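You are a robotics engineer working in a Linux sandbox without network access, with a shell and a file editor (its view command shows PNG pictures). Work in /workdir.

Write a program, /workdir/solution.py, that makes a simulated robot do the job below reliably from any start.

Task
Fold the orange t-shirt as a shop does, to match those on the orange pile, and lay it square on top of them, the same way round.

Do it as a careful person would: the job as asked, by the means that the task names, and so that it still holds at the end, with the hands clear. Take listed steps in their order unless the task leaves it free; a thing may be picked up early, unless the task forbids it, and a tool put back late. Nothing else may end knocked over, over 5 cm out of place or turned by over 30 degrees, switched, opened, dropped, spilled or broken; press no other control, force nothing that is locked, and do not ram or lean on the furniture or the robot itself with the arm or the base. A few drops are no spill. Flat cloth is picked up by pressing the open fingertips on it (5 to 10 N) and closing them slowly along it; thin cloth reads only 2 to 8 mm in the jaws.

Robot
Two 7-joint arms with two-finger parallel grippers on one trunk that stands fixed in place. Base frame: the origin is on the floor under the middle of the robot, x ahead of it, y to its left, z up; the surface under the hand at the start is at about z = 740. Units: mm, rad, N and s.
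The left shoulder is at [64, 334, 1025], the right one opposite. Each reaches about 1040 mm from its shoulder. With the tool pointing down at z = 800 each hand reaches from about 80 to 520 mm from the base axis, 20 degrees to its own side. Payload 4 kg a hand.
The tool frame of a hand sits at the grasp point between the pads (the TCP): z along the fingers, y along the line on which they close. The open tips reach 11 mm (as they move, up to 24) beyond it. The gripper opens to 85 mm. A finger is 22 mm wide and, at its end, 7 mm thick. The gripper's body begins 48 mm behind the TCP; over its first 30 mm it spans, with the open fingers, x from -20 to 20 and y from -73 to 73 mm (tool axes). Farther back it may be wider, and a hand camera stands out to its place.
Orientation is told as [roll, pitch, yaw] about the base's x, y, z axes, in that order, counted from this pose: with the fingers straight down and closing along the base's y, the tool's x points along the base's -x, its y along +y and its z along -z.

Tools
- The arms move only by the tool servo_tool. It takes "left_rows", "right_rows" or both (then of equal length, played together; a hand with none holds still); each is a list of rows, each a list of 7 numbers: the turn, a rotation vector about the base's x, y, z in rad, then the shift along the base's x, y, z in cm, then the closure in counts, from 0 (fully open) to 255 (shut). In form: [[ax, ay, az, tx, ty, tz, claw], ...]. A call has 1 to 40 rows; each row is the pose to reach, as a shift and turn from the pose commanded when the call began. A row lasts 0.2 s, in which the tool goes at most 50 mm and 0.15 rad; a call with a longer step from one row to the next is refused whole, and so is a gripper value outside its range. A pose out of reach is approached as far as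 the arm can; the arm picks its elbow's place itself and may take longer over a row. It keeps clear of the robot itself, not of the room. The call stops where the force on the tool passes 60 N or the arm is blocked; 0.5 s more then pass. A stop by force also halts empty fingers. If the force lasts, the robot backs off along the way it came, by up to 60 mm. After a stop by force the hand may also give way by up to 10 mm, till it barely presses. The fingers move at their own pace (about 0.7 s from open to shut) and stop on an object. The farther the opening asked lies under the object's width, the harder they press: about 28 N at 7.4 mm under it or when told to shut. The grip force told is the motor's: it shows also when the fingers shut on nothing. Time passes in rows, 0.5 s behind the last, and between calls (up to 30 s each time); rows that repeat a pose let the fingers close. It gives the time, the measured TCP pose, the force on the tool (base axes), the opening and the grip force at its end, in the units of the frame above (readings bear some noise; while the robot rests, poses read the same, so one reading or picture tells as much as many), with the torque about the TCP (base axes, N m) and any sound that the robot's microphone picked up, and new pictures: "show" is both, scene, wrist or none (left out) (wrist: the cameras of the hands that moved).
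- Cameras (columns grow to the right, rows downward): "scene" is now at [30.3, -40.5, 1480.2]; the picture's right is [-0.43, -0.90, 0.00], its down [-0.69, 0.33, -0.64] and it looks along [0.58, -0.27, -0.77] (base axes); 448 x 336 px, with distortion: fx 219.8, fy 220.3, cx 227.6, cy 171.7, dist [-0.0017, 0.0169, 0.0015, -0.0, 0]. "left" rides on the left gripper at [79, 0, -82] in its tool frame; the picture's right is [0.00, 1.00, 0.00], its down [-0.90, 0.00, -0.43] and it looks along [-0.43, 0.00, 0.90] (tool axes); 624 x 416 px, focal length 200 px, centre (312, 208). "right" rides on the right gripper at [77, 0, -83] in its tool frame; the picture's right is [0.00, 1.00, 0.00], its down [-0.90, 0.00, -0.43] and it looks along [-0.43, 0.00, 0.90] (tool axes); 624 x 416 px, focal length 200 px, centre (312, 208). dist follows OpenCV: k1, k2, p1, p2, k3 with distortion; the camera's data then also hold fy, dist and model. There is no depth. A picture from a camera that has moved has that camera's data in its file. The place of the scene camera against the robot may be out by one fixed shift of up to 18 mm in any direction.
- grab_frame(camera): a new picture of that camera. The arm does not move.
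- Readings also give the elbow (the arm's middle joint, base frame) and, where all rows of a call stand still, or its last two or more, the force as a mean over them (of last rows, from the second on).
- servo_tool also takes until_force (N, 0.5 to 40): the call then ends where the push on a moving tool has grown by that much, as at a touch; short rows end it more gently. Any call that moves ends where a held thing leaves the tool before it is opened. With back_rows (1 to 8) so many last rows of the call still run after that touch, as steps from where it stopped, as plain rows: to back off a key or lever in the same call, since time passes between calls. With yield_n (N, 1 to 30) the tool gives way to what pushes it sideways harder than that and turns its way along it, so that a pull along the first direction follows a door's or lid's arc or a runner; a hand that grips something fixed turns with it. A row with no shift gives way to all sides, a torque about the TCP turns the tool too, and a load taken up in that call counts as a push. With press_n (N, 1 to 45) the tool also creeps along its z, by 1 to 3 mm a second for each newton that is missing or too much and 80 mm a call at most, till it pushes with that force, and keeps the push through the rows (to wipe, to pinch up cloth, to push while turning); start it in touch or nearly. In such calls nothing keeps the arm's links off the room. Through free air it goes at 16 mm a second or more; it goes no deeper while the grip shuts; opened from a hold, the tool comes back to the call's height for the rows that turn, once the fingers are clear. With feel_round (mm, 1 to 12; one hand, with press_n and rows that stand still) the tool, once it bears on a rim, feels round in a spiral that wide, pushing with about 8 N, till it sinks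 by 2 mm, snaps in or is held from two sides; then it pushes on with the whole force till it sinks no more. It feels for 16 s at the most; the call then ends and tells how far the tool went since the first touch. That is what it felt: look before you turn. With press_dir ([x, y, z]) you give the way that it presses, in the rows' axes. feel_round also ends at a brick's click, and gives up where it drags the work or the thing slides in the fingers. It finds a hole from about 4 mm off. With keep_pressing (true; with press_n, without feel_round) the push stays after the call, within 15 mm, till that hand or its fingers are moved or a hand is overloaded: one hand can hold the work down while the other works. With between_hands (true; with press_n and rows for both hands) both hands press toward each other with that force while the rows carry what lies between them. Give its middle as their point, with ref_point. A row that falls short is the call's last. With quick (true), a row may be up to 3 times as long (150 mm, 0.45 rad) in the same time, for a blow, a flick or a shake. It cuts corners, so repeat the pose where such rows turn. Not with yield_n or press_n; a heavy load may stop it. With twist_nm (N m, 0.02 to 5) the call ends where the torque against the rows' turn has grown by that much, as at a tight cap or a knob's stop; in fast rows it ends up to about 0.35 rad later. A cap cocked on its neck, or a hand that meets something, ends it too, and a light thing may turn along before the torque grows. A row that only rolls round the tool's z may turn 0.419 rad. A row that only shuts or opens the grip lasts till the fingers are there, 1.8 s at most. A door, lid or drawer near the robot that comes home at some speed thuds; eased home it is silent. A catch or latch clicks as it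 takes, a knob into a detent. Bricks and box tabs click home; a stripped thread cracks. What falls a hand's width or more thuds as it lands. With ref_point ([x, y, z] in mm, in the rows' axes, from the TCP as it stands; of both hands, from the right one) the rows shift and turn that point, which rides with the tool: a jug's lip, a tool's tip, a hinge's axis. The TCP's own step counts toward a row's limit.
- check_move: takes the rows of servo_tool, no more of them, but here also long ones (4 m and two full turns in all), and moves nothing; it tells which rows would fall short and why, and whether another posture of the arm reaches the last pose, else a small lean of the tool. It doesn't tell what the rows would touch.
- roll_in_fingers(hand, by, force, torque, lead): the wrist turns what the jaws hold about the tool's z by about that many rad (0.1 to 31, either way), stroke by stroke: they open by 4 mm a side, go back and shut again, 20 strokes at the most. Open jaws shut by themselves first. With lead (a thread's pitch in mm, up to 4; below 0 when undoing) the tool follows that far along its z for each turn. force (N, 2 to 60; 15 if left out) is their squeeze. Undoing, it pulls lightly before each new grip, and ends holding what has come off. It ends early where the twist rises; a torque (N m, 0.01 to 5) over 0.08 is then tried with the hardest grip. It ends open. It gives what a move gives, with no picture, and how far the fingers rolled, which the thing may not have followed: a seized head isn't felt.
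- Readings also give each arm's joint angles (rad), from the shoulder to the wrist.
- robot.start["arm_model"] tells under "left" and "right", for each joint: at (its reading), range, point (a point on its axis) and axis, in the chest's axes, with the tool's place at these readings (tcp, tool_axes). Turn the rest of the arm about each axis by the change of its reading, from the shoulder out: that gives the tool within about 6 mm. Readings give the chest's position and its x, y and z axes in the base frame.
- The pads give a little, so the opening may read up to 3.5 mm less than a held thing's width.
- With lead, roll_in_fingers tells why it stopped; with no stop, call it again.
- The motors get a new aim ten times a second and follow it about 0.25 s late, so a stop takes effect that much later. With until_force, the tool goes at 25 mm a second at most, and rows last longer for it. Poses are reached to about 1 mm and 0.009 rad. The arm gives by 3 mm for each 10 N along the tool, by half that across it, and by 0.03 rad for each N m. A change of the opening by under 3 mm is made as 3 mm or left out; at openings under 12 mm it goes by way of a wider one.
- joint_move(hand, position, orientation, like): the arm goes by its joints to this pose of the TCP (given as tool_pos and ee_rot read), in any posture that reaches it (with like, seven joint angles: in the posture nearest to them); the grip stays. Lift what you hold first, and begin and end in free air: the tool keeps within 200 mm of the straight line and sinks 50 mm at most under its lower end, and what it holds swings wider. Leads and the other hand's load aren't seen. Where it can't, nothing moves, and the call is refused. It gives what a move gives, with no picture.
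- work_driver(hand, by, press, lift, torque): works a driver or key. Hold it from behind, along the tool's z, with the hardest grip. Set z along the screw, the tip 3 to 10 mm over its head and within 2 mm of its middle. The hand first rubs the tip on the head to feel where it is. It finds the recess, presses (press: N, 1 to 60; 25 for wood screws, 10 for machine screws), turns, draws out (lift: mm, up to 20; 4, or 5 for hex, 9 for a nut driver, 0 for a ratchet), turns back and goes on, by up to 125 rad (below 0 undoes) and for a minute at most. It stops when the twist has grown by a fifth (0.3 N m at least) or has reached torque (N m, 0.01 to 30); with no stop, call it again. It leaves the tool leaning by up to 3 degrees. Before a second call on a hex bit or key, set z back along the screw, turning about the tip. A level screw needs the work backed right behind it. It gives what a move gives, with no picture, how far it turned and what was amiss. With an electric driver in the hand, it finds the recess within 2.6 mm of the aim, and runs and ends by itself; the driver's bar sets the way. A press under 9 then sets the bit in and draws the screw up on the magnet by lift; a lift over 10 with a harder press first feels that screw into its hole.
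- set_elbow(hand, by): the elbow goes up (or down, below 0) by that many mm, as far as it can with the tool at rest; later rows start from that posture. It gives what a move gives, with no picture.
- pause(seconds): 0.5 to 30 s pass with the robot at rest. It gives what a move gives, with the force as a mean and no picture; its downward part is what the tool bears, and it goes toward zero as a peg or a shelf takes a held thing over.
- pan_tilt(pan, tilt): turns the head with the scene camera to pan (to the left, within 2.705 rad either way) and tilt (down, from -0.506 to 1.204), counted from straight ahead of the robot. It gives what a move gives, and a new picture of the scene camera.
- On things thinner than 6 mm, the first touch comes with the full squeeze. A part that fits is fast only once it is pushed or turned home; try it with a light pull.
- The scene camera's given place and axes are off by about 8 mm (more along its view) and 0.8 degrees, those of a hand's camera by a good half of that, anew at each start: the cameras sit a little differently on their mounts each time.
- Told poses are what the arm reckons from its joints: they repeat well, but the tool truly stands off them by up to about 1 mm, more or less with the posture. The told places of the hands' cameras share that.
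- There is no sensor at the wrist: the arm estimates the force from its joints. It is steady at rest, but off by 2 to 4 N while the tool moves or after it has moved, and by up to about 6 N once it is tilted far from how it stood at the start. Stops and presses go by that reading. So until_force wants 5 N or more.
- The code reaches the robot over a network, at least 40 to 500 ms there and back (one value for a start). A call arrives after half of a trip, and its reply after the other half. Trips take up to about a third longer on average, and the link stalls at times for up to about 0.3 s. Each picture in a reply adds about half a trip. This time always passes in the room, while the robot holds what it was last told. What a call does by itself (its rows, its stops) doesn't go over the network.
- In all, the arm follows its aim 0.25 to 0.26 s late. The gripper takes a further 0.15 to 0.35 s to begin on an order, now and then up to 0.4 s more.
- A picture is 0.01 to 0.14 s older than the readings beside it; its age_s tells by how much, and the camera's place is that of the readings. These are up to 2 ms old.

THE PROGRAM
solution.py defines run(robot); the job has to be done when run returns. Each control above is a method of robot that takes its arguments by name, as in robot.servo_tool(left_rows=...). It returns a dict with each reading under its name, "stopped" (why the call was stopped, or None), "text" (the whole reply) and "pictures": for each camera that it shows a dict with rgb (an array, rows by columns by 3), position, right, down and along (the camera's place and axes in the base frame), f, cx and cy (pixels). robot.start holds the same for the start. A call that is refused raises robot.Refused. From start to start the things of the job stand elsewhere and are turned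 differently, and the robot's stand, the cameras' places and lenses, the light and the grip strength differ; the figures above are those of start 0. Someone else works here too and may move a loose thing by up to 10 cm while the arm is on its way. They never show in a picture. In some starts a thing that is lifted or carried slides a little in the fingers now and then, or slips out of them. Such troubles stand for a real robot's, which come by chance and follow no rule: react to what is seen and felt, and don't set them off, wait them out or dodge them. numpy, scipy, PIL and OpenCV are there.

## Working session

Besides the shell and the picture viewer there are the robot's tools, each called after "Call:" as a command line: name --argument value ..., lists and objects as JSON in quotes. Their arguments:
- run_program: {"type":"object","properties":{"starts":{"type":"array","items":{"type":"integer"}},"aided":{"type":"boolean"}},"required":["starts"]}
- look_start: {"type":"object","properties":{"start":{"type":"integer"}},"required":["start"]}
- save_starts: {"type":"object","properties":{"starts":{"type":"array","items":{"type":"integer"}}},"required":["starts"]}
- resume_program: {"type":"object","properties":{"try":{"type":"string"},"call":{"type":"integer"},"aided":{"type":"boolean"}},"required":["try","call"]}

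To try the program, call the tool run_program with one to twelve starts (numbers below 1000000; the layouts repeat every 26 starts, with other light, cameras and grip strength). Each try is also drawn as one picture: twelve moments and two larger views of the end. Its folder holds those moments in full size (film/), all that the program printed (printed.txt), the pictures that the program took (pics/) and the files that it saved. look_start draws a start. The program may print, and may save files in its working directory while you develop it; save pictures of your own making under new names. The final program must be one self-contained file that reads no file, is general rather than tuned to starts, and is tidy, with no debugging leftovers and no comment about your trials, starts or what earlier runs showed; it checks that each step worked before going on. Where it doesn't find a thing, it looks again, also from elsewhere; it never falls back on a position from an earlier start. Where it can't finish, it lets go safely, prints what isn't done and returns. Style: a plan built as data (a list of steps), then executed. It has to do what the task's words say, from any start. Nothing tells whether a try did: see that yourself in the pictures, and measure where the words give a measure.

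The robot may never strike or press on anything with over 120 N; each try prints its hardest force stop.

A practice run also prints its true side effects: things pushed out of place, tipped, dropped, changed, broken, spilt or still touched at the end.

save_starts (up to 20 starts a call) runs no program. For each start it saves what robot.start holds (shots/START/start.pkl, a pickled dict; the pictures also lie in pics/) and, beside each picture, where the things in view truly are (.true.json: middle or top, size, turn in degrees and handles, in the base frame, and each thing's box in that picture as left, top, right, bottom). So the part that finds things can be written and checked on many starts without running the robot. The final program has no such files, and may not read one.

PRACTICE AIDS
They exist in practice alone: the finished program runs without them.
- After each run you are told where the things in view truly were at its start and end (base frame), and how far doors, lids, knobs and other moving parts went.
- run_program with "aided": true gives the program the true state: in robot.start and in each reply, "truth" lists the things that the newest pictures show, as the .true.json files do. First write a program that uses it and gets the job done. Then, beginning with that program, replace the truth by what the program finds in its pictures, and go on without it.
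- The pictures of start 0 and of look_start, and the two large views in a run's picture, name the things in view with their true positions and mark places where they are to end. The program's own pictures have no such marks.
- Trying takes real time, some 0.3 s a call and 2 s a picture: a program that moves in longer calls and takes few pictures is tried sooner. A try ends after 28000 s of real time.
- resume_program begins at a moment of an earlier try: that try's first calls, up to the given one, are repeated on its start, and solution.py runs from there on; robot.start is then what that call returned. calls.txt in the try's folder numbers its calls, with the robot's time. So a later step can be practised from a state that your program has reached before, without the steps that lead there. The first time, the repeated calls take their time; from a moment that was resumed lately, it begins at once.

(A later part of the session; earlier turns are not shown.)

```bash
cd /workdir; cat src/a_head.py src/b_arms.py src/c_moves.py
```

```text
"""Shakes out a crumpled t-shirt, folds it shop style and lays it on the pile of folded ones.

Lengths are in mm and angles in degrees, in the base frame, unless a name says otherwise.
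"""
import itertools
import math
import re
from dataclasses import dataclass, replace
from typing import Callable

import cv2
import numpy as np
from scipy import ndimage, optimize, stats
from scipy.spatial.transform import Rotation

LEFT, RIGHT = HANDS = ('left', 'right')
X, Y = np.eye(2)
UP = np.array([0., 0., 1.])
TABLE_Z = 740.


class Mishap(Exception):
    """A step did not do what it should; the hands let go and the job is taken up again."""


def vec(*values):
    return np.array(values, float)


def norm(v):
    return float(np.linalg.norm(v))


def unit(v):
    return np.asarray(v, float) / max(norm(v), 1e-9)


def perp(v):
    return vec(-v[1], v[0])


def wrap(angle, period=360.):
    return (angle + period / 2) % period - period / 2


def bearing(v):
    return math.degrees(math.atan2(v[1], v[0]))


def toward(angle):
    return vec(math.cos(math.radians(angle)), math.sin(math.radians(angle)))


def above(xy, height):
    """The point that high over the table."""
    return vec(xy[0], xy[1], TABLE_Z + height)


# ---------------------------------------------------------------- arms

SHOULDER = {LEFT: vec(60, 335, 1025), RIGHT: vec(60, -335, 1025)}
SIDE = {LEFT: 1., RIGHT: -1.}
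OTHER = {LEFT: RIGHT, RIGHT: LEFT}
UPPER_ARM, FOREARM, WRIST_TO_TCP = 420., 315., 309.
FINGERS_DOWN = np.diag([-1., 1., -1.])
ROW_SECONDS = 0.2
OPEN, SHUT = 85., 0.
LEANS = np.array([(a, b) for a in range(-120, 121, 8) for b in range(-120, 121, 8) if math.hypot(a, b) <= 120], float)


@dataclass
class Aim:
    """Where the fingertips go. Yaw is the camera's side; lean swings the fingers from straight down."""
    tip: np.ndarray = None
    yaw: float = None
    lean: np.ndarray = None
    firm: bool = False
    gap: float = None


def tip_reach(gap):
    """How far the fingertips stand beyond the TCP at that opening."""
    return min(24., math.sqrt(57.15 ** 2 - (gap / 2 - 4.9) ** 2) - 32.)


def tool_axes(yaw, lean):
    lean = np.radians(np.asarray(lean, float))
    swing = Rotation.from_rotvec(np.stack([lean[..., 1], -lean[..., 0], 0 * lean[..., 0]], -1))
    return swing.as_matrix() @ Rotation.from_euler('z', yaw + 180, degrees=True).as_matrix() @ FINGERS_DOWN


def heading(hand, point):
    return bearing(np.asarray(point)[:2] - SHOULDER[hand][:2])


def nearest_yaw(hand, point, closing):
    """Of the two yaws that close the fingers along a line, the one with the camera away from the shoulder."""
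    ahead = heading(hand, point)
    return ahead + wrap(bearing(closing) + 90 - ahead, 180)


def posture(hand, tip, axes):
    """Elbow-up joint angles (rad) for tool poses, with the wrist's distance and its level part from the shoulder."""
    wrist = tip - (WRIST_TO_TCP + 24) * axes[..., 2] - SHOULDER[hand]
    level = np.maximum(np.hypot(wrist[..., 0], wrist[..., 1]), 1e-6)
    span = np.linalg.norm(wrist, axis=-1)
    d = np.clip(span, 150, UPPER_ARM + FOREARM - 1)
    shoulder = np.arctan2(level, wrist[..., 2]) - np.arccos((UPPER_ARM ** 2 + d * d - FOREARM ** 2) / (2 * UPPER_ARM * d))
    elbow = np.arccos((d * d - UPPER_ARM ** 2 - FOREARM ** 2) / (2 * UPPER_ARM * FOREARM))
    turn = np.arctan2(wrist[..., 1], wrist[..., 0])
    forearm = Rotation.from_euler('ZY', np.stack([turn, shoulder + elbow], -1)).as_matrix()
    m = np.swapaxes(forearm, -1, -2) @ axes
    roll = np.arctan2(m[..., 1, 2], m[..., 0, 2])
    bend = np.arccos(np.clip(m[..., 2, 2], -1, 1))
    spin = np.arctan2(-m[..., 2, 1], m[..., 2, 0])
    s = SIDE[hand]
    return np.stack([-s * turn, shoulder, 0 * turn, elbow, s * roll, bend, s * spin], -1), span, level


def strain(hand, tip, axes):
    """Zero for a pose that the arm takes with ease; about one where it nears a limit or the table."""
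    joints, span, level = posture(hand, tip, axes)
    joints = np.degrees(joints)
    body = tip[2] - 75 * axes[..., 2, 2] - 65 * np.abs(axes[..., 2, 1]) - 22 * np.abs(axes[..., 2, 0])
    camera = tip[2] - 105 * axes[..., 2, 2] + 85 * axes[..., 2, 0] - 30 - 35 * np.abs(axes[..., 2, 1])
    over = [(span - 700) / 22, (300 - span) / 35, (190 - level) / 70, (joints[..., 5] - 103) / 9,
            (28 - joints[..., 5]) / 14, (np.abs(joints[..., 4]) - 85) / 35, (np.abs(joints[..., 6]) - 140) / 22,
            (TABLE_Z + 14 - np.minimum(body, camera)) / 8]
    return sum(np.maximum(o, 0) ** 2 for o in over)


def skeleton(hand, tip, axes):
    """Points along the upper arm, forearm and hand in the elbow-up posture."""
    joints = posture(hand, tip, axes)[0]
    turn, tilt = -SIDE[hand] * joints[..., 0], joints[..., 1]
    elbow = SHOULDER[hand] + UPPER_ARM * np.stack([np.sin(tilt) * np.cos(turn), np.sin(tilt) * np.sin(turn), np.cos(tilt)], -1)
    wrist = tip - (WRIST_TO_TCP + 24) * axes[..., 2]
    links = [(SHOULDER[hand], elbow), (elbow, wrist), (wrist, tip - 60 * axes[..., 2])]
    return np.stack([a + share * (b - a) for a, b in links for share in (.25, .5, .75, 1.)], -2)


def crowding(points, others):
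    """Zero while two arms' skeletons keep well apart; about one where the robot would soon refuse to go on."""
    apart = np.linalg.norm(points[..., :, None, :] - others[..., None, :, :], axis=-1).min((-1, -2))
    return np.maximum((205 - apart) / 35, 0) ** 2


def least_strain(hand, tip):
    return float(strain(hand, tip, tool_axes(heading(hand, tip), LEANS)).min())


def choose_leans(hand, aims, others):
    """Leans along a path that keep the arm at ease and off the other one, near the wished ones and smooth.

    Returns the aims with those leans and the worst discomfort on the way."""
    options, pains, back = [np.array([aims[0].lean])], [None], []
    total = np.zeros(1)
    for last, aim, other in zip(aims, aims[1:], others[1:]):
        leans = np.array([aim.lean]) if aim.firm else np.vstack([aim.lean, LEANS])
        axes = tool_axes(aim.yaw, leans)
        pain, unwished = strain(hand, aim.tip, axes), np.sum((leans - aim.lean) ** 2, 1) / 40 ** 2
        keep = np.argsort(40 * pain + unwished)[:200]
        leans, pain = leans[keep], pain[keep]
        if other is not None:
            pain += crowding(skeleton(hand, aim.tip, axes[keep]), skeleton(OTHER[hand], other.tip, tool_axes(other.yaw, other.lean)))
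        change = np.sum((leans[:, None] - options[-1]) ** 2, -1) / (3 * (norm(aim.tip - last.tip) + 30))
        back.append(np.argmin(change + total, 1))
        total = 40 * pain + unwished[keep] + np.min(change + total, 1)
        options.append(leans)
        pains.append(pain)
    pick, chosen, worst = int(np.argmin(total)), [], 0.
    for k in range(len(aims) - 1, 0, -1):
        chosen.append(replace(aims[k], lean=options[k][pick]))
        worst = max(worst, pains[k][pick])
        pick = back[k - 1][pick]
    return [aims[0]] + chosen[::-1], worst


def blend(a, b, share):
    return Aim(a.tip + share * (b.tip - a.tip), a.yaw + share * (b.yaw - a.yaw), a.lean + share * (b.lean - a.lean),
               a.firm and b.firm if share < 1 else b.firm, a.gap + share * (b.gap - a.gap))


def complete(hand, last, aim):
    """Fills in what an Aim leaves open."""
    gap = last.gap if aim.gap is None else aim.gap
    if aim.tip is None:
        return replace(last, gap=gap)
    ahead = heading(hand, aim.tip)
    return Aim(np.array(aim.tip, float), last.yaw if aim.yaw is None else ahead + wrap(aim.yaw - ahead),
               np.zeros(2) if aim.lean is None else np.array(aim.lean, float), aim.firm, gap)


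def route(start, legs):
    """Waypoints for each hand that moves, where each leg ends among them, and the worst discomfort.

    A leg maps hands to an Aim or a list of them, and may give a speed (mm/s) and a least number of rows."""
    hands = [hand for hand in HANDS if any(hand in leg for leg in legs)]
    wished, ends = {hand: [start[hand]] for hand in hands}, []
    for leg in legs:
        lists = {h: leg[h] if isinstance(leg[h], list) else [leg[h]] for h in hands if h in leg}
        for k in range(max([len(aims) for aims in lists.values()], default=1)):
            lasts = {h: wished[h][-1] for h in hands}
            goals = {h: complete(h, lasts[h], lists[h][k] if h in lists else Aim()) for h in hands}
            parts = max(1, math.ceil(max(norm(goals[h].tip - lasts[h].tip) for h in hands) / 100))
            for h in hands:
                wished[h] += [blend(lasts[h], goals[h], (i + 1) / parts) for i in range(parts)]
        ends.append(len(wished[hands[0]]) - 1)
    paths, worst = {h: [None if h in hands else start[h]] * (ends[-1] + 1) for h in HANDS}, {}
    for hand in hands + hands[:-1]:
        paths[hand], worst[hand] = choose_leans(hand, wished[hand], paths[OTHER[hand]])
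    return {hand: paths[hand] for hand in hands}, ends, max(worst.values())


class Arms:
    """Turns fingertip paths into servo rows and keeps track of what was commanded."""

    def __init__(self, robot):
        self.robot = robot
        self.reading = robot.start
        self.holding = set()
        self.aim = {}
        for hand in HANDS:
            self.adopt(hand, OPEN if self.gap(hand) > 80 else self.gap(hand))

    def gap(self, hand):
        return self.reading[hand + '_finger_gap']

    def tip(self, hand):
        return self.aim[hand].tip.copy()

    def adopt(self, hand, gap):
        """Takes the measured pose as the commanded one."""
        axes = Rotation.from_euler('xyz', self.reading[hand + '_ee_rot']).as_matrix() @ FINGERS_DOWN
        tip = np.array(self.reading[hand + '_tool_pos']) + tip_reach(gap) * axes[:, 2]
        lean = unit(axes[:2, 2]) * math.degrees(math.acos(np.clip(-axes[2, 2], -1, 1)))
        yaw = bearing((tool_axes(0, lean).T @ axes)[:2, 0] * vec(1, -1))
        ahead = heading(hand, tip)
        self.aim[hand] = Aim(tip, ahead + wrap(yaw - ahead), lean, True, gap)

    @staticmethod
    def pose(aim):
        axes = tool_axes(aim.yaw, aim.lean)
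        return aim.tip - tip_reach(aim.gap) * axes[:, 2], axes

    def miss(self, hand):
        position, axes = self.pose(self.aim[hand])
        reached = Rotation.from_euler('xyz', self.reading[hand + '_ee_rot']).as_matrix() @ FINGERS_DOWN
        return norm(position - self.reading[hand + '_tool_pos']) + 100 * Rotation.from_matrix(axes @ reached.T).magnitude()

    def swing_to(self, hand, aim):
        """Goes to a pose in free air by the joints, ending with the elbow up."""
        position, axes = self.pose(aim)
        self.reading = self.robot.joint_move(
            hand=hand, position=position.tolist(),
            orientation=Rotation.from_matrix(axes @ FINGERS_DOWN).as_euler('xyz').tolist(),
            like=posture(hand, aim.tip, axes)[0].tolist())
        self.adopt(hand, self.aim[hand].gap)

    def settle(self, slack=30.):
        """Brings back an arm that has drifted from its elbow-up posture toward its limits or the other arm."""
        for hand, aim in self.aim.items():
            axes = self.pose(aim)[1]
            off = np.abs(posture(hand, aim.tip, axes)[0] - self.reading[hand + '_joint angles'])
            sunk = skeleton(hand, aim.tip, axes)[3, 2] - self.reading[hand + '_elbow'][2]
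            if max(off[0], off[4]) > 1.7 and hand not in self.holding and aim.tip[2] > TABLE_Z + 150:
                self.swing_to(hand, aim)
            elif sunk > slack:
                self.reading = self.robot.set_elbow(hand=hand, by=float(sunk))

    def plan(self, legs):
        """The aims of the rows, one for each 0.2 s."""
        paths, ends, _ = route(self.aim, legs)
        hands = list(paths)
        rows = {hand: [] for hand in hands}
        for leg, first, last in zip(legs, [0] + ends, ends):
            speed = leg.get('speed', 420.)
            clock = np.cumsum([0.] + [max(self.seconds(paths[h][i], paths[h][i + 1], speed) for h in hands)
                                      for i in range(first, last)])
            count = max(leg.get('rows', 1), math.ceil(clock[-1] / ROW_SECONDS - 0.01))
            for place in np.interp(np.linspace(0, clock[-1], count + 1)[1:], clock, np.arange(first, last + 1)):
                i = min(int(place), last - 1)
                for hand in hands:
                    row = blend(paths[hand][i], paths[hand][i + 1], place - i)
                    rows[hand].append(row if leg.get('ramp') else replace(row, gap=paths[hand][last].gap))
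        return rows

    def seconds(self, a, b, speed):
        (p, r), (q, s) = self.pose(a), self.pose(replace(b, gap=a.gap))
        return max(norm(b.tip - a.tip) / speed, norm(q - p) / 600, Rotation.from_matrix(s @ r.T).magnitude() / 1.1, 1e-4)

    def move(self, *legs, slack=22., **options):
        """Plays the legs. Raises Mishap where a hand ends short of its place, is stopped or loses the cloth."""
        rows, setbacks = self.plan(legs), 0
        goals = {hand: aims[-1] for hand, aims in rows.items()}
        while True:
            count = len(next(iter(rows.values())))
            done = self.play({hand: aims[:40] for hand, aims in rows.items()},
                             {name: value for name, value in options.items() if name != 'show' or count <= 40})
            if done == count or self.reading['stopped'] or setbacks > 4:
                break
            rows = {hand: aims[done:] for hand, aims in rows.items()}
            if done < min(count, 40):
                setbacks += 1
                self.settle()
                rows = self.plan([{'ramp': True, 'speed': 250, **{hand: aims[::-3][::-1] for hand, aims in rows.items()}}])
        if 'until_force' not in options:
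            for hand, goal in goals.items():
                if norm(self.tip(hand) - goal.tip) > slack or abs(self.gap(hand) - goal.gap) > 25:
                    raise Mishap(self.reading['stopped'] or f'the {hand} hand fell short of its place')
        return self.reading

    def play(self, rows, options):
        """Makes one servo call and returns how many of its rows were played."""
        call = dict(options)
        for hand, aims in rows.items():
            poses = [self.pose(aim) for aim in [self.aim[hand]] + aims]
            call[hand + '_rows'] = [
                [*Rotation.from_matrix(r @ poses[0][1].T).as_rotvec().tolist(), *((p - poses[0][0]) / 10).tolist(),
                 int(np.clip(round(255 * (1 - aim.gap / OPEN)), 0, 255))] for (p, r), aim in zip(poses[1:], aims)]
            if any(norm(q - p) > 49 or Rotation.from_matrix(s @ r.T).magnitude() > 0.147
                   for (p, r), (q, s) in zip(poses, poses[1:])):
                call['quick'] = True
        self.reading = self.robot.servo_tool(**call)
        cut = [int(row) for row in re.findall(r'out of reach[^\n]*?row (\d+)', self.reading['text'])]
        done = min(cut + [len(aims) for aims in rows.values()])
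        for hand, aims in rows.items():
            self.aim[hand] = replace(aims[done - 1], firm=True)
            if self.reading['stopped']:
                self.adopt(hand, SHUT if hand in self.holding else self.gap(hand))
            elif cut or self.miss(hand) > 14:
                self.adopt(hand, self.aim[hand].gap)
        lost = [hand for hand in self.holding if self.aim[hand].gap == SHUT and self.gap(hand) < 1.]
        if lost:
            self.holding -= set(lost)
            raise Mishap(f'the {lost[0]} hand has no cloth in it')
        return done


# ---------------------------------------------------------------- handling cloth

@dataclass
class Grip:
    """A pinch at `point`: one finger stands there while the other sweeps in from outside.

    `outs` lists the bearings from which it may come, each with what it counts against it."""
    point: np.ndarray
    outs: list
    gap: float
    floor: float = 0.


def contact_options(hand, grip):
    """Aims for a grip, which lean only so that both fingertips stay level, with their costs and skeletons."""
    tip, tilts = above(grip.point, grip.floor - 2.), np.arange(-64., 65., 4.)
    options, costs, points = [], [], []
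    for (out, penalty), quarter in itertools.product(grip.outs, (90, -90)):
        yaw = out + quarter
        leans = tilts[:, None] * toward(yaw)
        axes = tool_axes(yaw, leans)
        options += [(Aim(tip + 11 * abs(math.sin(math.radians(tilt))) * UP, yaw, lean, True), toward(out))
                    for tilt, lean in zip(tilts, leans)]
        costs.append(penalty + 40 * strain(hand, tip + 12 * UP, axes) + (tilts / 40) ** 2
                     + (wrap(yaw - heading(hand, tip)) / 150) ** 2)
        points.append(skeleton(hand, tip, axes))
    costs, points = np.concatenate(costs), np.concatenate(points)
    keep = np.argsort(costs)[:90]
    return [options[k] for k in keep], costs[keep], points[keep]


def contacts(grips):
    """The easiest aim and way out for one grip or two at once, and what they cost."""
    options = {hand: contact_options(hand, grip) for hand, grip in grips.items()}
    if len(options) == 1:
        (hand, (choices, costs, _)), = options.items()
        return {hand: choices[0]}, float(costs[0])
    (lefts, left_costs, left_points), (rights, right_costs, right_points) = options[LEFT], options[RIGHT]
    costs = left_costs[:, None] + right_costs + 20 * crowding(left_points[:, None], right_points[None])
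    i, j = np.unravel_index(np.argmin(costs), costs.shape)
    return {LEFT: lefts[i], RIGHT: rights[j]}, float(costs.min())


def pinch(arms, grips, lift=25., clear=80.):
    """Presses the open fingertips on the cloth, closes them along it and lifts a little."""
    high, over, near, down, shut, up = {}, {}, {'speed': 200}, {'speed': 45}, {'ramp': True, 'rows': 4}, {'speed': 150}
    for hand, (aim, out) in contacts(grips)[0].items():
        start = aim.tip + np.append(out, 0) * grips[hand].gap / 2
        high[hand] = replace(aim, tip=start + (clear + 110) * UP, firm=False, gap=grips[hand].gap)
        over[hand] = replace(aim, tip=start + clear * UP)
        near[hand] = replace(aim, tip=start + 12 * UP)
        down[hand] = replace(aim, tip=start)
        shut[hand] = replace(aim, gap=SHUT)
        up[hand] = replace(aim, tip=aim.tip + lift * UP)
    arms.move(high, over, slack=150.)
    arms.settle()
    if any(norm(arms.tip(hand) - aim.tip) > 10 for hand, aim in over.items()):
        arms.move(over)
    arms.holding |= set(grips)
    arms.move(near, down, shut, {'rows': 3}, up)


def arc(start, end, rise, heights, steps=8):
    """Aims along the half ellipse on which an edge goes over, between two heights."""
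    angles = np.linspace(0, math.pi, steps + 1)[1:]
    return [Aim(above(start + share * (end - start), heights[0] + share * (heights[1] - heights[0]) + rise * math.sin(angle)))
            for angle, share in zip(angles, (1 - np.cos(angles)) / 2)]


def release(arms, way):
    """The legs that open the fingers a little and draw them off the cloth's edge along `way`."""
    hands, arms.holding = arms.holding, set()

    def shifted(along, up):
        return {hand: replace(arms.aim[hand], tip=arms.tip(hand) + np.append(way * along, up), gap=None, firm=up < 50)
                for hand in hands}
    return [{'rows': 3, **{hand: Aim(gap=30.) for hand in hands}}, {'speed': 120, **shifted(35, 6)}, shifted(45, 100)]
```

```bash
cd /workdir; cat src/c_sight.py src/d_shapes.py
```

```text
# ---------------------------------------------------------------- cameras

CAMERAS = ('left', 'right', 'scene')
MOUNT_PLAY = {'left': (5., .008), 'right': (5., .008), 'scene': (14., .015)}
TABLE_TINT = (.82, .84)
PIXEL = 2.5


class View:
    """A picture, white-balanced on the green table and sorted into cloth and table.

    `fixes` holds each camera's measured offset on its mount."""

    def __init__(self, name, picture, fixes):
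        self.name, self.picture, self.fixes = name, picture, fixes
        self.rgb = picture['rgb'].astype(np.float32)
        r, g, b = cv2.split(cv2.GaussianBlur(self.rgb, (0, 0), .6) + 1)
        greenish = (g * g > 1.17 * r * b) & (g > .92 * r) & (g > 50)
        if greenish.mean() > .04:
            r, b = (c * share / np.median((c / g)[greenish]) for c, share in zip((r, b), TABLE_TINT))
        self.cloth = ((r > 1.38 * g) & (r > 1.7 * b) & (r > 45)).astype(np.float32)
        self.table = ((g * g > 1.17 * r * b) & (g > 1.02 * r) & (g > 36)).astype(np.float32)

    def place(self, fix=None):
        """The camera's position and its axes (right, down, along) as rows."""
        fix = self.fixes[self.name] if fix is None else fix
        axes = np.array([self.picture[key] for key in ('right', 'down', 'along')])
        return self.picture['position'] + fix[:3] @ axes, Rotation.from_rotvec(fix[3:]).as_matrix() @ axes

    def lookup(self, points):
        """Column and row for each point of a level plane, and the pixels that fall on a square mm there."""
        (position, axes), p = self.place(), self.picture
        x, y, depth = np.moveaxis(((points - position) @ axes.T).astype(np.float32), -1, 0)
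        ahead, depth = depth > 20, np.maximum(depth, 20)
        x, y = np.clip(x / depth, -3, 3), np.clip(y / depth, -3, 3)
        k1, k2, p1, p2, k3 = (float(k) for k in p.get('dist', [0.] * 5))
        r2 = x * x + y * y
        radial = 1 + r2 * (k1 + r2 * (k2 + r2 * k3))
        columns = p['cx'] + p['f'] * (x * radial + 2 * p1 * x * y + p2 * (r2 + 2 * x * x))
        rows = p['cy'] + p.get('fy', p['f']) * (y * radial + p1 * (r2 + 2 * y * y) + 2 * p2 * x * y)
        density = p['f'] ** 2 * max(position[2] - points[0, 0, 2], 0.) / depth ** 3
        return np.where(ahead, columns, -9).astype(np.float32), rows.astype(np.float32), density.astype(np.float32)

    def from_above(self, points, *layers):
        columns, rows, density = self.lookup(points)
        return [density] + [cv2.remap(layer, columns, rows, cv2.INTER_LINEAR) for layer in layers]


def level_grid(low, high, height, step=PIXEL):
    x, y = np.meshgrid(*(np.arange(a, b, step) for a, b in zip(low, high)), indexing='ij')
    return np.stack([x, y, np.full_like(x, TABLE_Z + height)], -1)


def disc(radius):
    return cv2.getStructuringElement(cv2.MORPH_ELLIPSE, (2 * radius + 1,) * 2)


def grain(view, grid, kind):
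    """The fine pattern of the table or the cloth as seen from above, and where there is one."""
    region = cv2.erode(cv2.morphologyEx(kind, cv2.MORPH_CLOSE, disc(2)), disc(2))
    density, grey, seen = view.from_above(grid, np.log(view.rgb.mean(-1) + 5), region)
    seen = ((seen > .99) & (density > .015)).astype(np.float32)
    fine, coarse = (cv2.GaussianBlur(grey * seen, (0, 0), s) / (cv2.GaussianBlur(seen, (0, 0), s) + 1e-4) for s in (1.3, 7))
    return (fine - coarse) * seen, seen


def matches(first, second, size=48, search=12):
    """Pairs of grid places at which two patterns show the same patch."""
    (a, seen_a), (b, seen_b), pairs = first, second, []
    for i in range(search, a.shape[0] - size - search, 30):
        for j in range(search, a.shape[1] - size - search, 30):
            if (seen_a * seen_b)[i:i + size, j:j + size].mean() < .85 if seen_a[i + size // 2, j + size // 2] else True:
                continue
            fit = cv2.matchTemplate(b[i - search:i + size + search, j - search:j + size + search],
                                    a[i:i + size, j:j + size], cv2.TM_CCOEFF_NORMED)
            k, m = np.unravel_index(np.argmax(fit), fit.shape)
            if fit[k, m] > .55 and 0 < k < 2 * search and 0 < m < 2 * search:
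                fine = [(p[2] - p[0]) / (2 * (2 * p[1] - p[0] - p[2]) + 1e-9) for p in (fit[k - 1:k + 2, m], fit[k, m - 1:m + 2])]
                middle = vec(i, j) + (size - 1) / 2
                pairs.append((middle, middle + vec(k, m) - search + fine))
    return np.array(pairs)


def calibrate(views, fixes, low, high, step=3.):
    """Finds how each camera sits on its mount, so that all views of the table's pattern agree."""
    grid = level_grid(low, high, 0., step)
    patterns = [grain(view, grid, view.table) for view in views]
    sightings = []
    for (a, first), (b, second) in itertools.combinations(zip(views, patterns), 2):
        pairs = matches(first, second)
        if len(pairs):
            spots = [np.column_stack([low + step * pairs[:, k], np.full(len(pairs), TABLE_Z)]) for k in (0, 1)]
            sightings.append([(view, (spot - view.place()[0]) @ view.place()[1].T) for view, spot in zip((a, b), spots)])
    play = np.repeat([MOUNT_PLAY[name] for name in CAMERAS], 3)

    def errors(scaled):
        trial = dict(zip(CAMERAS, (scaled * play).reshape(3, 6)))

        def landing(view, rays):
            position, axes = view.place(trial[view.name])
            rays = rays @ axes
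            return position[:2] + rays[:, :2] * (TABLE_Z - position[2]) / rays[:, 2:]
        return np.concatenate([scaled] + [(landing(*a) - landing(*b)).ravel() / 2 for a, b in sightings])
    start = np.concatenate([fixes[name] for name in CAMERAS]) / play
    fixes.update(zip(CAMERAS, (optimize.least_squares(errors, start, loss='soft_l1').x * play).reshape(3, 6)))


class TopView:
    """What several views together show of the table: cloth, bare table, or neither where all are blocked.

    A place counts as cloth only if it looks so at each of `heights`, which leaves out the sides of thick things."""

    def __init__(self, views, low, high, heights=(3.,), ignore=None):
        self.low, self.views = vec(*low), views
        grids = [level_grid(low, high, height) for height in heights]
        self.grid = grids[0]
        cloth, table = np.zeros((2,) + self.grid.shape[:2], np.float32)
        for view in views:
            weights, sees_cloth, sees_table = np.stack([view.from_above(grid, view.cloth, view.table) for grid in grids], 1)
            weight = np.minimum(weights[0], .4)
            if ignore is not None:
                sees_cloth *= ~self.shadow(view.place()[0], ignore)
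            cloth += weight * sees_cloth.min(0)
            table += weight * sees_table.max(0)
        cloth, table = (cv2.GaussianBlur(votes, (0, 0), 1.) for votes in (cloth, table))
        self.cloth = (cloth > 1.3 * table) & (cloth > .002)
        self.table = ~self.cloth & (table > .002)

    def shadow(self, eye, corners):
        """The part of the table that a convex body hides from an eye."""
        drop = np.minimum(corners[:, 2:] - eye[2], -30.)
        spots = eye[:2] + (corners[:, :2] - eye[:2]) * (self.grid[0, 0, 2] - eye[2]) / drop
        mask = np.zeros(self.grid.shape[:2], np.uint8)
        cv2.fillConvexPoly(mask, cv2.convexHull(np.round((spots - self.low) / PIXEL)[:, ::-1].astype(np.int32)), 1)
        return mask > 0

    def seen(self, points):
        """Whether each place was in sight of a camera."""
        return ndimage.map_coordinates(self.cloth | self.table, ((points - self.low) / PIXEL).T, order=0)

    def table_bounds(self):
        """The near right and the far left corner of as much of the table as is seen."""
        labels, count = ndimage.label(cv2.morphologyEx((self.table | self.cloth).astype(np.uint8), cv2.MORPH_OPEN, disc(6)))
        top = labels == 1 + np.argmax(ndimage.sum(self.table, labels, range(1, count + 1)))
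        top &= self.table
        spans = [np.flatnonzero(top.sum(axis) * PIXEL > 120) for axis in (1, 0)]
        return [self.low + PIXEL * vec(spans[0][end], spans[1][end]) for end in (0, -1)]

    def pieces(self, least=6000.):
        """The separate patches of cloth on the table, largest first."""
        solid = cv2.morphologyEx(self.cloth.astype(np.uint8), cv2.MORPH_OPEN, disc(1))
        near_table = cv2.dilate(self.table.astype(np.uint8), disc(3)) > 0
        found = []
        for contour in cv2.findContours(solid, cv2.RETR_EXTERNAL, cv2.CHAIN_APPROX_NONE)[0]:
            cells = contour[:, 0, ::-1]
            clear = near_table[cells[:, 0], cells[:, 1]]
            if cv2.contourArea(contour) * PIXEL ** 2 > least and clear.mean() > .25:
                found.append(Piece(self.low + PIXEL * cells, clear))
        return sorted(found, key=lambda piece: -piece.area)
# ---------------------------------------------------------------- shapes

@dataclass
class Frame:
    """A shirt's own axes on the table: u runs toward the collar, v across it."""
    origin: np.ndarray
    angle: float

    @property
    def axes(self):
        return np.array([toward(self.angle), toward(self.angle + 90)])

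    def place(self, uv):
        return self.origin + np.asarray(uv, float) @ self.axes

    def moved(self, uv, turn=0.):
        return Frame(self.place(uv), self.angle + turn)

    def local(self, xy):
        return (np.asarray(xy, float)[..., :2] - self.origin) @ self.axes.T


@dataclass
class Corner:
    point: np.ndarray
    out: np.ndarray
    turn: float


class Piece:
    """The outline of a patch of cloth, counterclockwise in steps of 5 mm. `clear` marks where bare table borders it."""

    def __init__(self, points, clear):
        signed = cv2.contourArea(points.astype(np.float32), True)
        if signed < 0:
            points, clear = points[::-1], clear[::-1]
        points = ndimage.gaussian_filter1d(points, 1., axis=0, mode='wrap')
        way = np.concatenate([[0.], np.cumsum(np.linalg.norm(np.diff(points, axis=0), axis=1))])
        picks = np.minimum(np.searchsorted(way, np.arange(0., way[-1], 5.)), len(points) - 1)
        along = np.roll(points, -3, 0) - np.roll(points, 3, 0)
        self.normals = (along[:, ::-1] * vec(1, -1) / np.maximum(np.linalg.norm(along, axis=1), 1e-6)[:, None])[picks]
        self.points, self.clear = points[picks] + self.normals * PIXEL / 2, clear[picks]
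        self.area = abs(signed) + way[-1] * PIXEL / 2
        moments = cv2.moments(self.points.astype(np.float32))
        self.centre = vec(moments['m10'], moments['m01']) / moments['m00']

    @property
    def edge(self):
        return self.points[self.clear]

    def corners(self, arm=9, least=40.):
        """Places where the outline turns outward by that many degrees or more."""
        before, after = self.points - np.roll(self.points, arm, 0), np.roll(self.points, -arm, 0) - self.points
        turns = wrap(np.degrees(np.arctan2(after[:, 1], after[:, 0]) - np.arctan2(before[:, 1], before[:, 0])))
        peaks = (turns >= ndimage.maximum_filter1d(turns, 2 * arm + 1, mode='wrap')) & (turns > least)
        return [Corner(self.points[i], unit(unit(before[i]) - unit(after[i])), turns[i]) for i in np.flatnonzero(peaks)]

    def distance(self, points):
        return np.linalg.norm(self.points - np.asarray(points)[..., None, :], axis=-1).min(-1)

    def corner_at(self, point, arm=9):
        """The outline's nearest place to a point, with the way out of the cloth there."""
        i = int(np.argmin(np.linalg.norm(self.points - point, axis=1)))
        return Corner(self.points[i], unit(np.take(self.normals, range(i - arm, i + arm + 1), 0, mode='wrap').sum(0)), 0.)

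    def farthest(self, way):
        return self.corner_at(self.points[np.argmax(self.points @ way)])

    def border(self, frame, axis, sign, span):
        """Where the straight edge that faces along a frame's axis lies, at both ends of a span along that edge."""
        uv, facing = frame.local(self.points), sign * self.normals @ frame.axes[axis]
        along = uv[:, 1 - axis]
        pick = self.clear & (facing > .8) & (along > span[0]) & (along < span[1])
        if pick.sum() < 10 or np.ptp(along[pick]) < .35 * (span[1] - span[0]):
            raise Mishap('an edge of the shirt is not where it should be')
        slope, offset = stats.theilslopes(uv[pick, axis], along[pick], method='joint')[:2]
        return offset + slope * vec(*span)


class Pattern:
    """A known outline that can be laid over the edges seen."""
    STEP, MARGIN = 2., 160.

    def __init__(self, polygon):
        self.polygon = np.array(polygon, float)
        self.area = cv2.contourArea(self.polygon.astype(np.float32))
        self.middle = (self.polygon.min(0) + self.polygon.max(0)) / 2
        self.low = self.polygon.min(0) - self.MARGIN
        inside = np.zeros(((self.polygon.max(0) + self.MARGIN - self.low) / self.STEP).astype(int), np.uint8)
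        cv2.fillPoly(inside, [np.round((self.polygon - self.low) / self.STEP)[:, ::-1].astype(np.int32)], 1)
        self.field = self.STEP * (ndimage.distance_transform_edt(1 - inside) - ndimage.distance_transform_edt(inside))

    def beyond(self, uv, order=1):
        """How far points lie outside the outline; below zero inside."""
        return ndimage.map_coordinates(self.field, np.moveaxis((uv - self.low) / self.STEP, -1, 0), order=order, mode='nearest')

    def agreement(self, uv, blur, strict, order=1):
        beyond = self.beyond(uv, order)
        return np.mean(np.exp(-(beyond / blur) ** 2) - strict * np.clip((beyond - blur) / 30, 0, 2), -1)

    def fit(self, edge, guess, turn, shift, strict=1.):
        """The frame, within that turn and shift of a guess, in which most edge points lie on the outline, and their share.

        With `strict`, points outside the outline count against a frame, since folds only take cloth away."""
        def frame(pose):
            return Frame(pose[:2] - Frame(np.zeros(2), pose[2]).place(self.middle), pose[2])
        few = edge[::max(1, len(edge) // 110)]
        offsets = np.arange(-shift, shift + 1, max(shift / 9, 10.))
        middles = guess.place(self.middle) + np.stack(np.meshgrid(offsets, offsets), -1).reshape(-1, 2)
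        seeds = []
        for angle in guess.angle + np.arange(-turn, turn + 1, 5.):
            uv = (few - middles[:, None]) @ Frame(0, angle).axes.T + self.middle
            scores = self.agreement(uv, 22., strict, 0)
            seeds.append((scores.max(), np.append(middles[np.argmax(scores)], angle)))
        peaks = ndimage.maximum_filter1d([score for score, _ in seeds], 5)
        seeds = sorted((seed for seed, peak in zip(seeds, peaks) if seed[0] >= peak), key=lambda seed: -seed[0])
        results = []
        for _, pose in seeds[:5]:
            for blur in (16., 8.):
                result = optimize.minimize(lambda p: -self.agreement(frame(p).local(edge), blur, strict), pose, method='Nelder-Mead',
                                           options={'initial_simplex': pose + np.vstack([np.zeros(3), np.diag([8., 8., 2.])]),
                                                    'xatol': .3, 'fatol': 1e-3})
                pose = result.x
            results.append((-result.fun, pose))
        score, pose = max(results, key=lambda result: result[0])
        return frame(pose), float(score)


def mirrored(half):
    return Pattern(half + [(u, -v) for u, v in half[::-1]])


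HALF_SHIRT = [(0, 253), (392, 249), (376, 297), (478, 362), (557, 295), (602, 205), (650, 90), (668, 75), (649, 40)]
SHIRT = mirrored(HALF_SHIRT)
FOLDED = mirrored([(-186, 105), (-177, 143), (148, 143), (168, 92), (180, 72), (166, 40)])
SHIRT_LENGTH, PRINT_U = 668., 462.
HALF_LENGTH, HALF_WIDTH, PILE_HEIGHT = 186., 143., 39.


def patches(views, frame, low, high, height):
    """Each view's shading (log of red) and cloth mask over a rectangle of a frame."""
    uv = level_grid(low, high, height)
    grid = np.dstack([frame.place(uv[..., :2]), uv[..., 2]])
    return [view.from_above(grid, np.log(view.rgb[..., 0] + 5), view.cloth)[1:] for view in views]


def ink(views, chest, height=3.):
    """How strongly a line of print shows near a frame's origin: the depth of the darkest straight band across it."""
    best = 0.
    for turn in (-8, -4, 0, 4, 8):
        for shade, cloth in patches(views, chest.moved((0, 0), turn), (-100, -130), (100, 130), height):
            band = ndimage.uniform_filter(shade, (8, 20))
            dip = np.minimum(np.roll(band, 11, 0), np.roll(band, -11, 0)) - band
            dip *= ndimage.uniform_filter(cloth, (30, 20)) > .9
            best = max(best, float(np.min([np.roll(dip, shift, 1) for shift in (-22, 0, 22)], 0)[15:-15, 32:-32].max()))
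    return best


def neckline(views, frame, height):
    """How strongly the dark arc of a collar shows at the forward end of a folded shirt."""
    depths = []
    for shade, cloth in patches(views, frame, (50, -45), (150, 45), height):
        if cloth.mean() > .97:
            profile = ndimage.gaussian_filter1d(shade.mean(1), 1.5)
            depths.append((ndimage.grey_closing(profile, 19) - profile).max())
    return float(np.mean(depths)) if depths else 0.


def fullness(top, piece, frame, side):
    """The share of one half of the shirt's outline, from hem to collar, that lies where the pattern has it."""
    path = np.array([(0, 60)] + HALF_SHIRT[:-2], float) * (1, side)
    spots = frame.place(np.vstack([np.linspace(a, b, int(norm(b - a) / 15), endpoint=False) for a, b in zip(path, path[1:])]))
    seen = top.seen(spots)
    return float(np.sum(seen & (piece.distance(spots) < 20)) / max(seen.sum(), .6 * len(spots)))
```

```bash
cd /workdir; cat src/e_site.py src/g_plan.py
```

```text
# ---------------------------------------------------------------- the place of work

ROOM = vec(100, -1400), vec(1300, 1500)
PILE_SIDES = (8., 34.)
FINGER_HALF = 11.


class Site:
    """The robot at its table: what it has seen there, and how it looks, picks grips and slides the pile."""

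    def __init__(self, robot):
        self.robot, self.arms = robot, Arms(robot)
        self.fixes = {name: np.zeros(6) for name in CAMERAS}
        self.low, self.high = ROOM
        self.views = []
        self.middle = 0.
        self.pile = self.home = None

    def keep(self, reading):
        self.views = [View(name, picture, self.fixes) for name, picture in reading['pictures'].items()]
        return self.views

    @staticmethod
    def lookout(x, y):
        return Aim(above((x, y), 400), 0., vec(20, 0), gap=OPEN)

    def look(self, *legs, x=500., left=None, right=None):
        """Plays the legs, then lifts the hands to where their cameras see the work, and keeps the pictures."""
        ys = {LEFT: self.middle + 280 if left is None else left, RIGHT: self.middle - 280 if right is None else right}
        rise = {hand: replace(aim, tip=above(aim.tip, 200), firm=False) for hand, aim in self.arms.aim.items()
                if aim.tip[2] < TABLE_Z + 150 and not any(hand in leg for leg in legs)}
        self.keep(self.arms.move(*legs, *([rise] if rise else []), {hand: self.lookout(x, y) for hand, y in ys.items()},
                                 {'rows': 1}, show='both', slack=200.))
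        self.arms.settle()

    def look_at_pile(self, *legs):
        x, y = self.pile.origin
        self.look(*legs, x=max(x - 150, 380.), left=max(y + 420, 100.), right=min(y + 60, max(y - 60, -800.)))

    def cloth(self, heights=(3.,)):
        """The top view of the table without the pile, and the shirt's outline in it."""
        box = self.pile.place([(a * (HALF_LENGTH + 10), b * (HALF_WIDTH + 14)) for a in (-1, 1) for b in (-1, 1)])
        corners = np.array([above(xy, height) for xy in box for height in (0, PILE_HEIGHT)])
        top = TopView(self.views, self.low - 60, self.high + 60, heights, corners)
        pieces = top.pieces()
        if not pieces:
            raise Mishap('the shirt is not in sight')
        return top, pieces[0]

    def find_pile(self, near=None):
        """Measures the pile anew round where it is expected; tells whether it was seen."""
        near = near or self.pile
        for piece in TopView(self.views, near.origin - 400, near.origin + 400, PILE_SIDES).pieces(50000.):
            if len(piece.edge) > 150 and norm(piece.centre - near.origin) < 190:
                frame, score = FOLDED.fit(piece.edge, Frame(piece.centre, near.angle), 35, 30, 0.)
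                if score > .4:
                    self.pile = frame
                    return True
        return False

    def on_pile(self, point, margin=0.):
        return bool(np.all(np.abs(self.pile.local(point)) < vec(HALF_LENGTH, HALF_WIDTH) + margin))

    def grip(self, point, out, gap=42., skew=45.):
        """A pinch that sweeps in from about `out`, by ways on which both fingers stand on the same level."""
        raised, outs = self.on_pile(point), []

        def level(spot):
            if raised:
                return self.on_pile(spot, -8.)
            return np.all(spot > self.low + 4) and np.all(spot < self.high - 4) and not self.on_pile(spot, 24.)
        for turn in np.linspace(-skew, skew, 2 * round(skew / 22) + 1):
            way = toward(bearing(out) + turn)
            blocked = not (level(point - 6 * way) and level(point + (gap + 6) * way))
            outs.append((bearing(way), (turn / 50) ** 2 + 200 * blocked))
        return Grip(np.array(point), outs, gap, PILE_HEIGHT * raised)

    def corner_grip(self, corner, depth=24., **options):
        return self.grip(corner.point - depth * corner.out, corner.out, **options)

    def slide_path(self, hand, side, offset, goal, others=None):
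        """The cost and the aims of keeping a hand's open fingers along one side of the pile on its way.

        `others` are the other hand's aims at the same moments."""
        turn, paths = wrap(goal.angle - self.pile.angle), []
        tilts, sways = (grid.ravel() for grid in np.meshgrid(np.arange(-22., 21., 2.), np.arange(-8., 9., 2.)))
        for quarter in (90, -90):
            aims, cost = [], (quarter > 0) - offset / 100
            for k, share in enumerate(np.linspace(0, 1, 7)):
                frame = Frame(self.pile.origin + share * (goal.origin - self.pile.origin), self.pile.angle + share * turn)
                yaw, leans = frame.angle - quarter * side, np.column_stack([sways, -side * tilts]) @ frame.axes
                tip, axes = above(frame.place((offset, side * (HALF_WIDTH + FINGER_HALF))), 5.), tool_axes(yaw, leans)
                costs = 40 * strain(hand, tip, axes) + ((tilts - 12) / 25) ** 2 + (sways / 12) ** 2
                if others:
                    other = others[k]
                    costs += 10 * crowding(skeleton(hand, tip, axes), skeleton(OTHER[hand], other.tip, tool_axes(other.yaw, other.lean)))
                best = int(np.argmin(costs))
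                tilt, sway = np.sin(np.radians([tilts[best], sways[best]]))
                tip += np.append(side * frame.axes[1] * 30 * max(-tilt, 0), FINGER_HALF * abs(tilt) + 46 * abs(sway))
                aims.append(Aim(tip, yaw, leans[best], True, OPEN))
                cost += costs[best] / 4
            paths.append((cost, aims))
        return min(paths, key=lambda path: path[0])

    def slide_pile(self, goal, sides, offsets):
        """Slides the pile to a frame with the open fingers of one hand behind it, or of both hands at its two sides."""
        arms, choices = self.arms, []
        for offset in offsets:
            costs, paths = {}, {}
            for hand in list(sides) * len(sides):
                costs[hand], paths[hand] = self.slide_path(hand, sides[hand], offset, goal, paths.get(OTHER[hand]))
            choices.append((sum(costs.values()), paths))
        paths = min(choices, key=lambda choice: choice[0])[1]

        def beside(end, frame, off, up):
            return {hand: replace(paths[hand][end], tip=paths[hand][end].tip + np.append(side * off * frame.axes[1], up), firm=up < 100)
                    for hand, side in sides.items()}
        arms.move(beside(0, self.pile, 26, 220), beside(0, self.pile, 22, 85), slack=60.)
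        arms.settle()
        arms.move({'speed': 200, **beside(0, self.pile, 22, 60)})
        if arms.move({'speed': 60, **beside(0, self.pile, 22, 0)}, until_force=14.)['stopped']:
            raise Mishap('the fingers met something beside the pile')
        self.pile, start = goal, self.pile
        arms.move({'speed': 60, **beside(0, start, 0, 0)}, {'speed': 130, **paths}, {'rows': 1}, slack=40.)
        self.look_at_pile({'speed': 120, **beside(-1, goal, 22, 0)}, beside(-1, goal, 26, 150))
        if not self.find_pile():
            raise Mishap('the pile is not where it was slid')

    def side_toward(self, way):
        return 1. if self.pile.axes[1] @ way > 0 else -1.

    def push_pile(self, goal):
        """Pushes the pile sideways with whichever hand does it more easily."""
        side = self.side_toward(self.pile.origin - goal.origin)
        hand = min(HANDS, key=lambda h: self.slide_path(h, side, 0., goal)[0])
        self.slide_pile(goal, {hand: side}, (-25., -5.))

    def carry_pile(self, goal):
        """Turns and shifts the pile between both hands."""
        side = self.side_toward(Y - X)
        self.slide_pile(goal, {LEFT: side, RIGHT: -side}, (30., 60., 90.))

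    def let_go(self):
        """Lays down what is held, over the middle of the work, and lifts the hands clear."""
        arms = self.arms
        try:
            if arms.holding and max(arms.tip(hand)[2] for hand in arms.holding) > TABLE_Z + 110:
                arms.move({hand: Aim(above((560, self.middle + SIDE[hand] * (200 if hand in arms.holding else 420)),
                                           60 if hand in arms.holding else 380), gap=None if hand in arms.holding else OPEN)
                           for hand in HANDS}, slack=300.)
        except (Mishap, self.robot.Refused):
            pass
        arms.holding = set()
        arms.move({'rows': 3, **{hand: Aim(gap=max(arms.aim[hand].gap, 40.)) for hand in HANDS}})
        self.look()


# ---------------------------------------------------------------- the plan

@dataclass
class Step:
    """`fallback` is how many steps to go back where a mishap has also undone the step before."""
    goal: str
    do: Callable
    check: Callable
    fallback: int = 0


PLAN = [
    Step('find the table, the pile and the shirt', Job.survey, Job.check_survey),
    Step('make room on the table', Job.make_room, Job.check_room),
    Step('lay the shirt out face down', Job.lay_flat, Job.check_flat, 1),
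    Step('fold in the far side', Job.fold_far_side, Job.check_far_side, 2),
    Step('fold in the near side', Job.fold_near_side, Job.check_strip, 3),
    Step('fold the collar half over', Job.fold_length, Job.check_packet, 4),
    Step('set the pile in line with the shirt', Job.turn_pile, Job.check_berth, 5),
    Step('draw the shirt onto the pile', Job.stack, Job.check_stack, 6),
    Step('put the pile back', Job.put_pile_back, Job.check_home),
]
MOST_MISHAPS = 12


def succeeds(job, action):
    try:
        action(job)
    except (Mishap, job.robot.Refused) as trouble:
        print(f'setback: {trouble}')
        return False
    return True


def execute(job, index=0):
    """Works through the plan; returns the steps that are left undone."""
    mishaps = 0
    while index < len(PLAN) and mishaps <= MOST_MISHAPS:
        step = PLAN[index]
        if succeeds(job, step.do) and succeeds(job, step.check):
            index += 1
            continue
        mishaps += 1
        succeeds(job, Job.let_go)
        if step.fallback and not succeeds(job, PLAN[index - 1].check):
            index -= step.fallback
    return PLAN[index:]


def run(robot):
    job = Job(robot)
    undone = execute(job)
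    if undone and job.home:
        succeeds(job, Job.put_pile_back)
    print('not done: ' + '; '.join(step.goal for step in undone) if undone else 'done')
```

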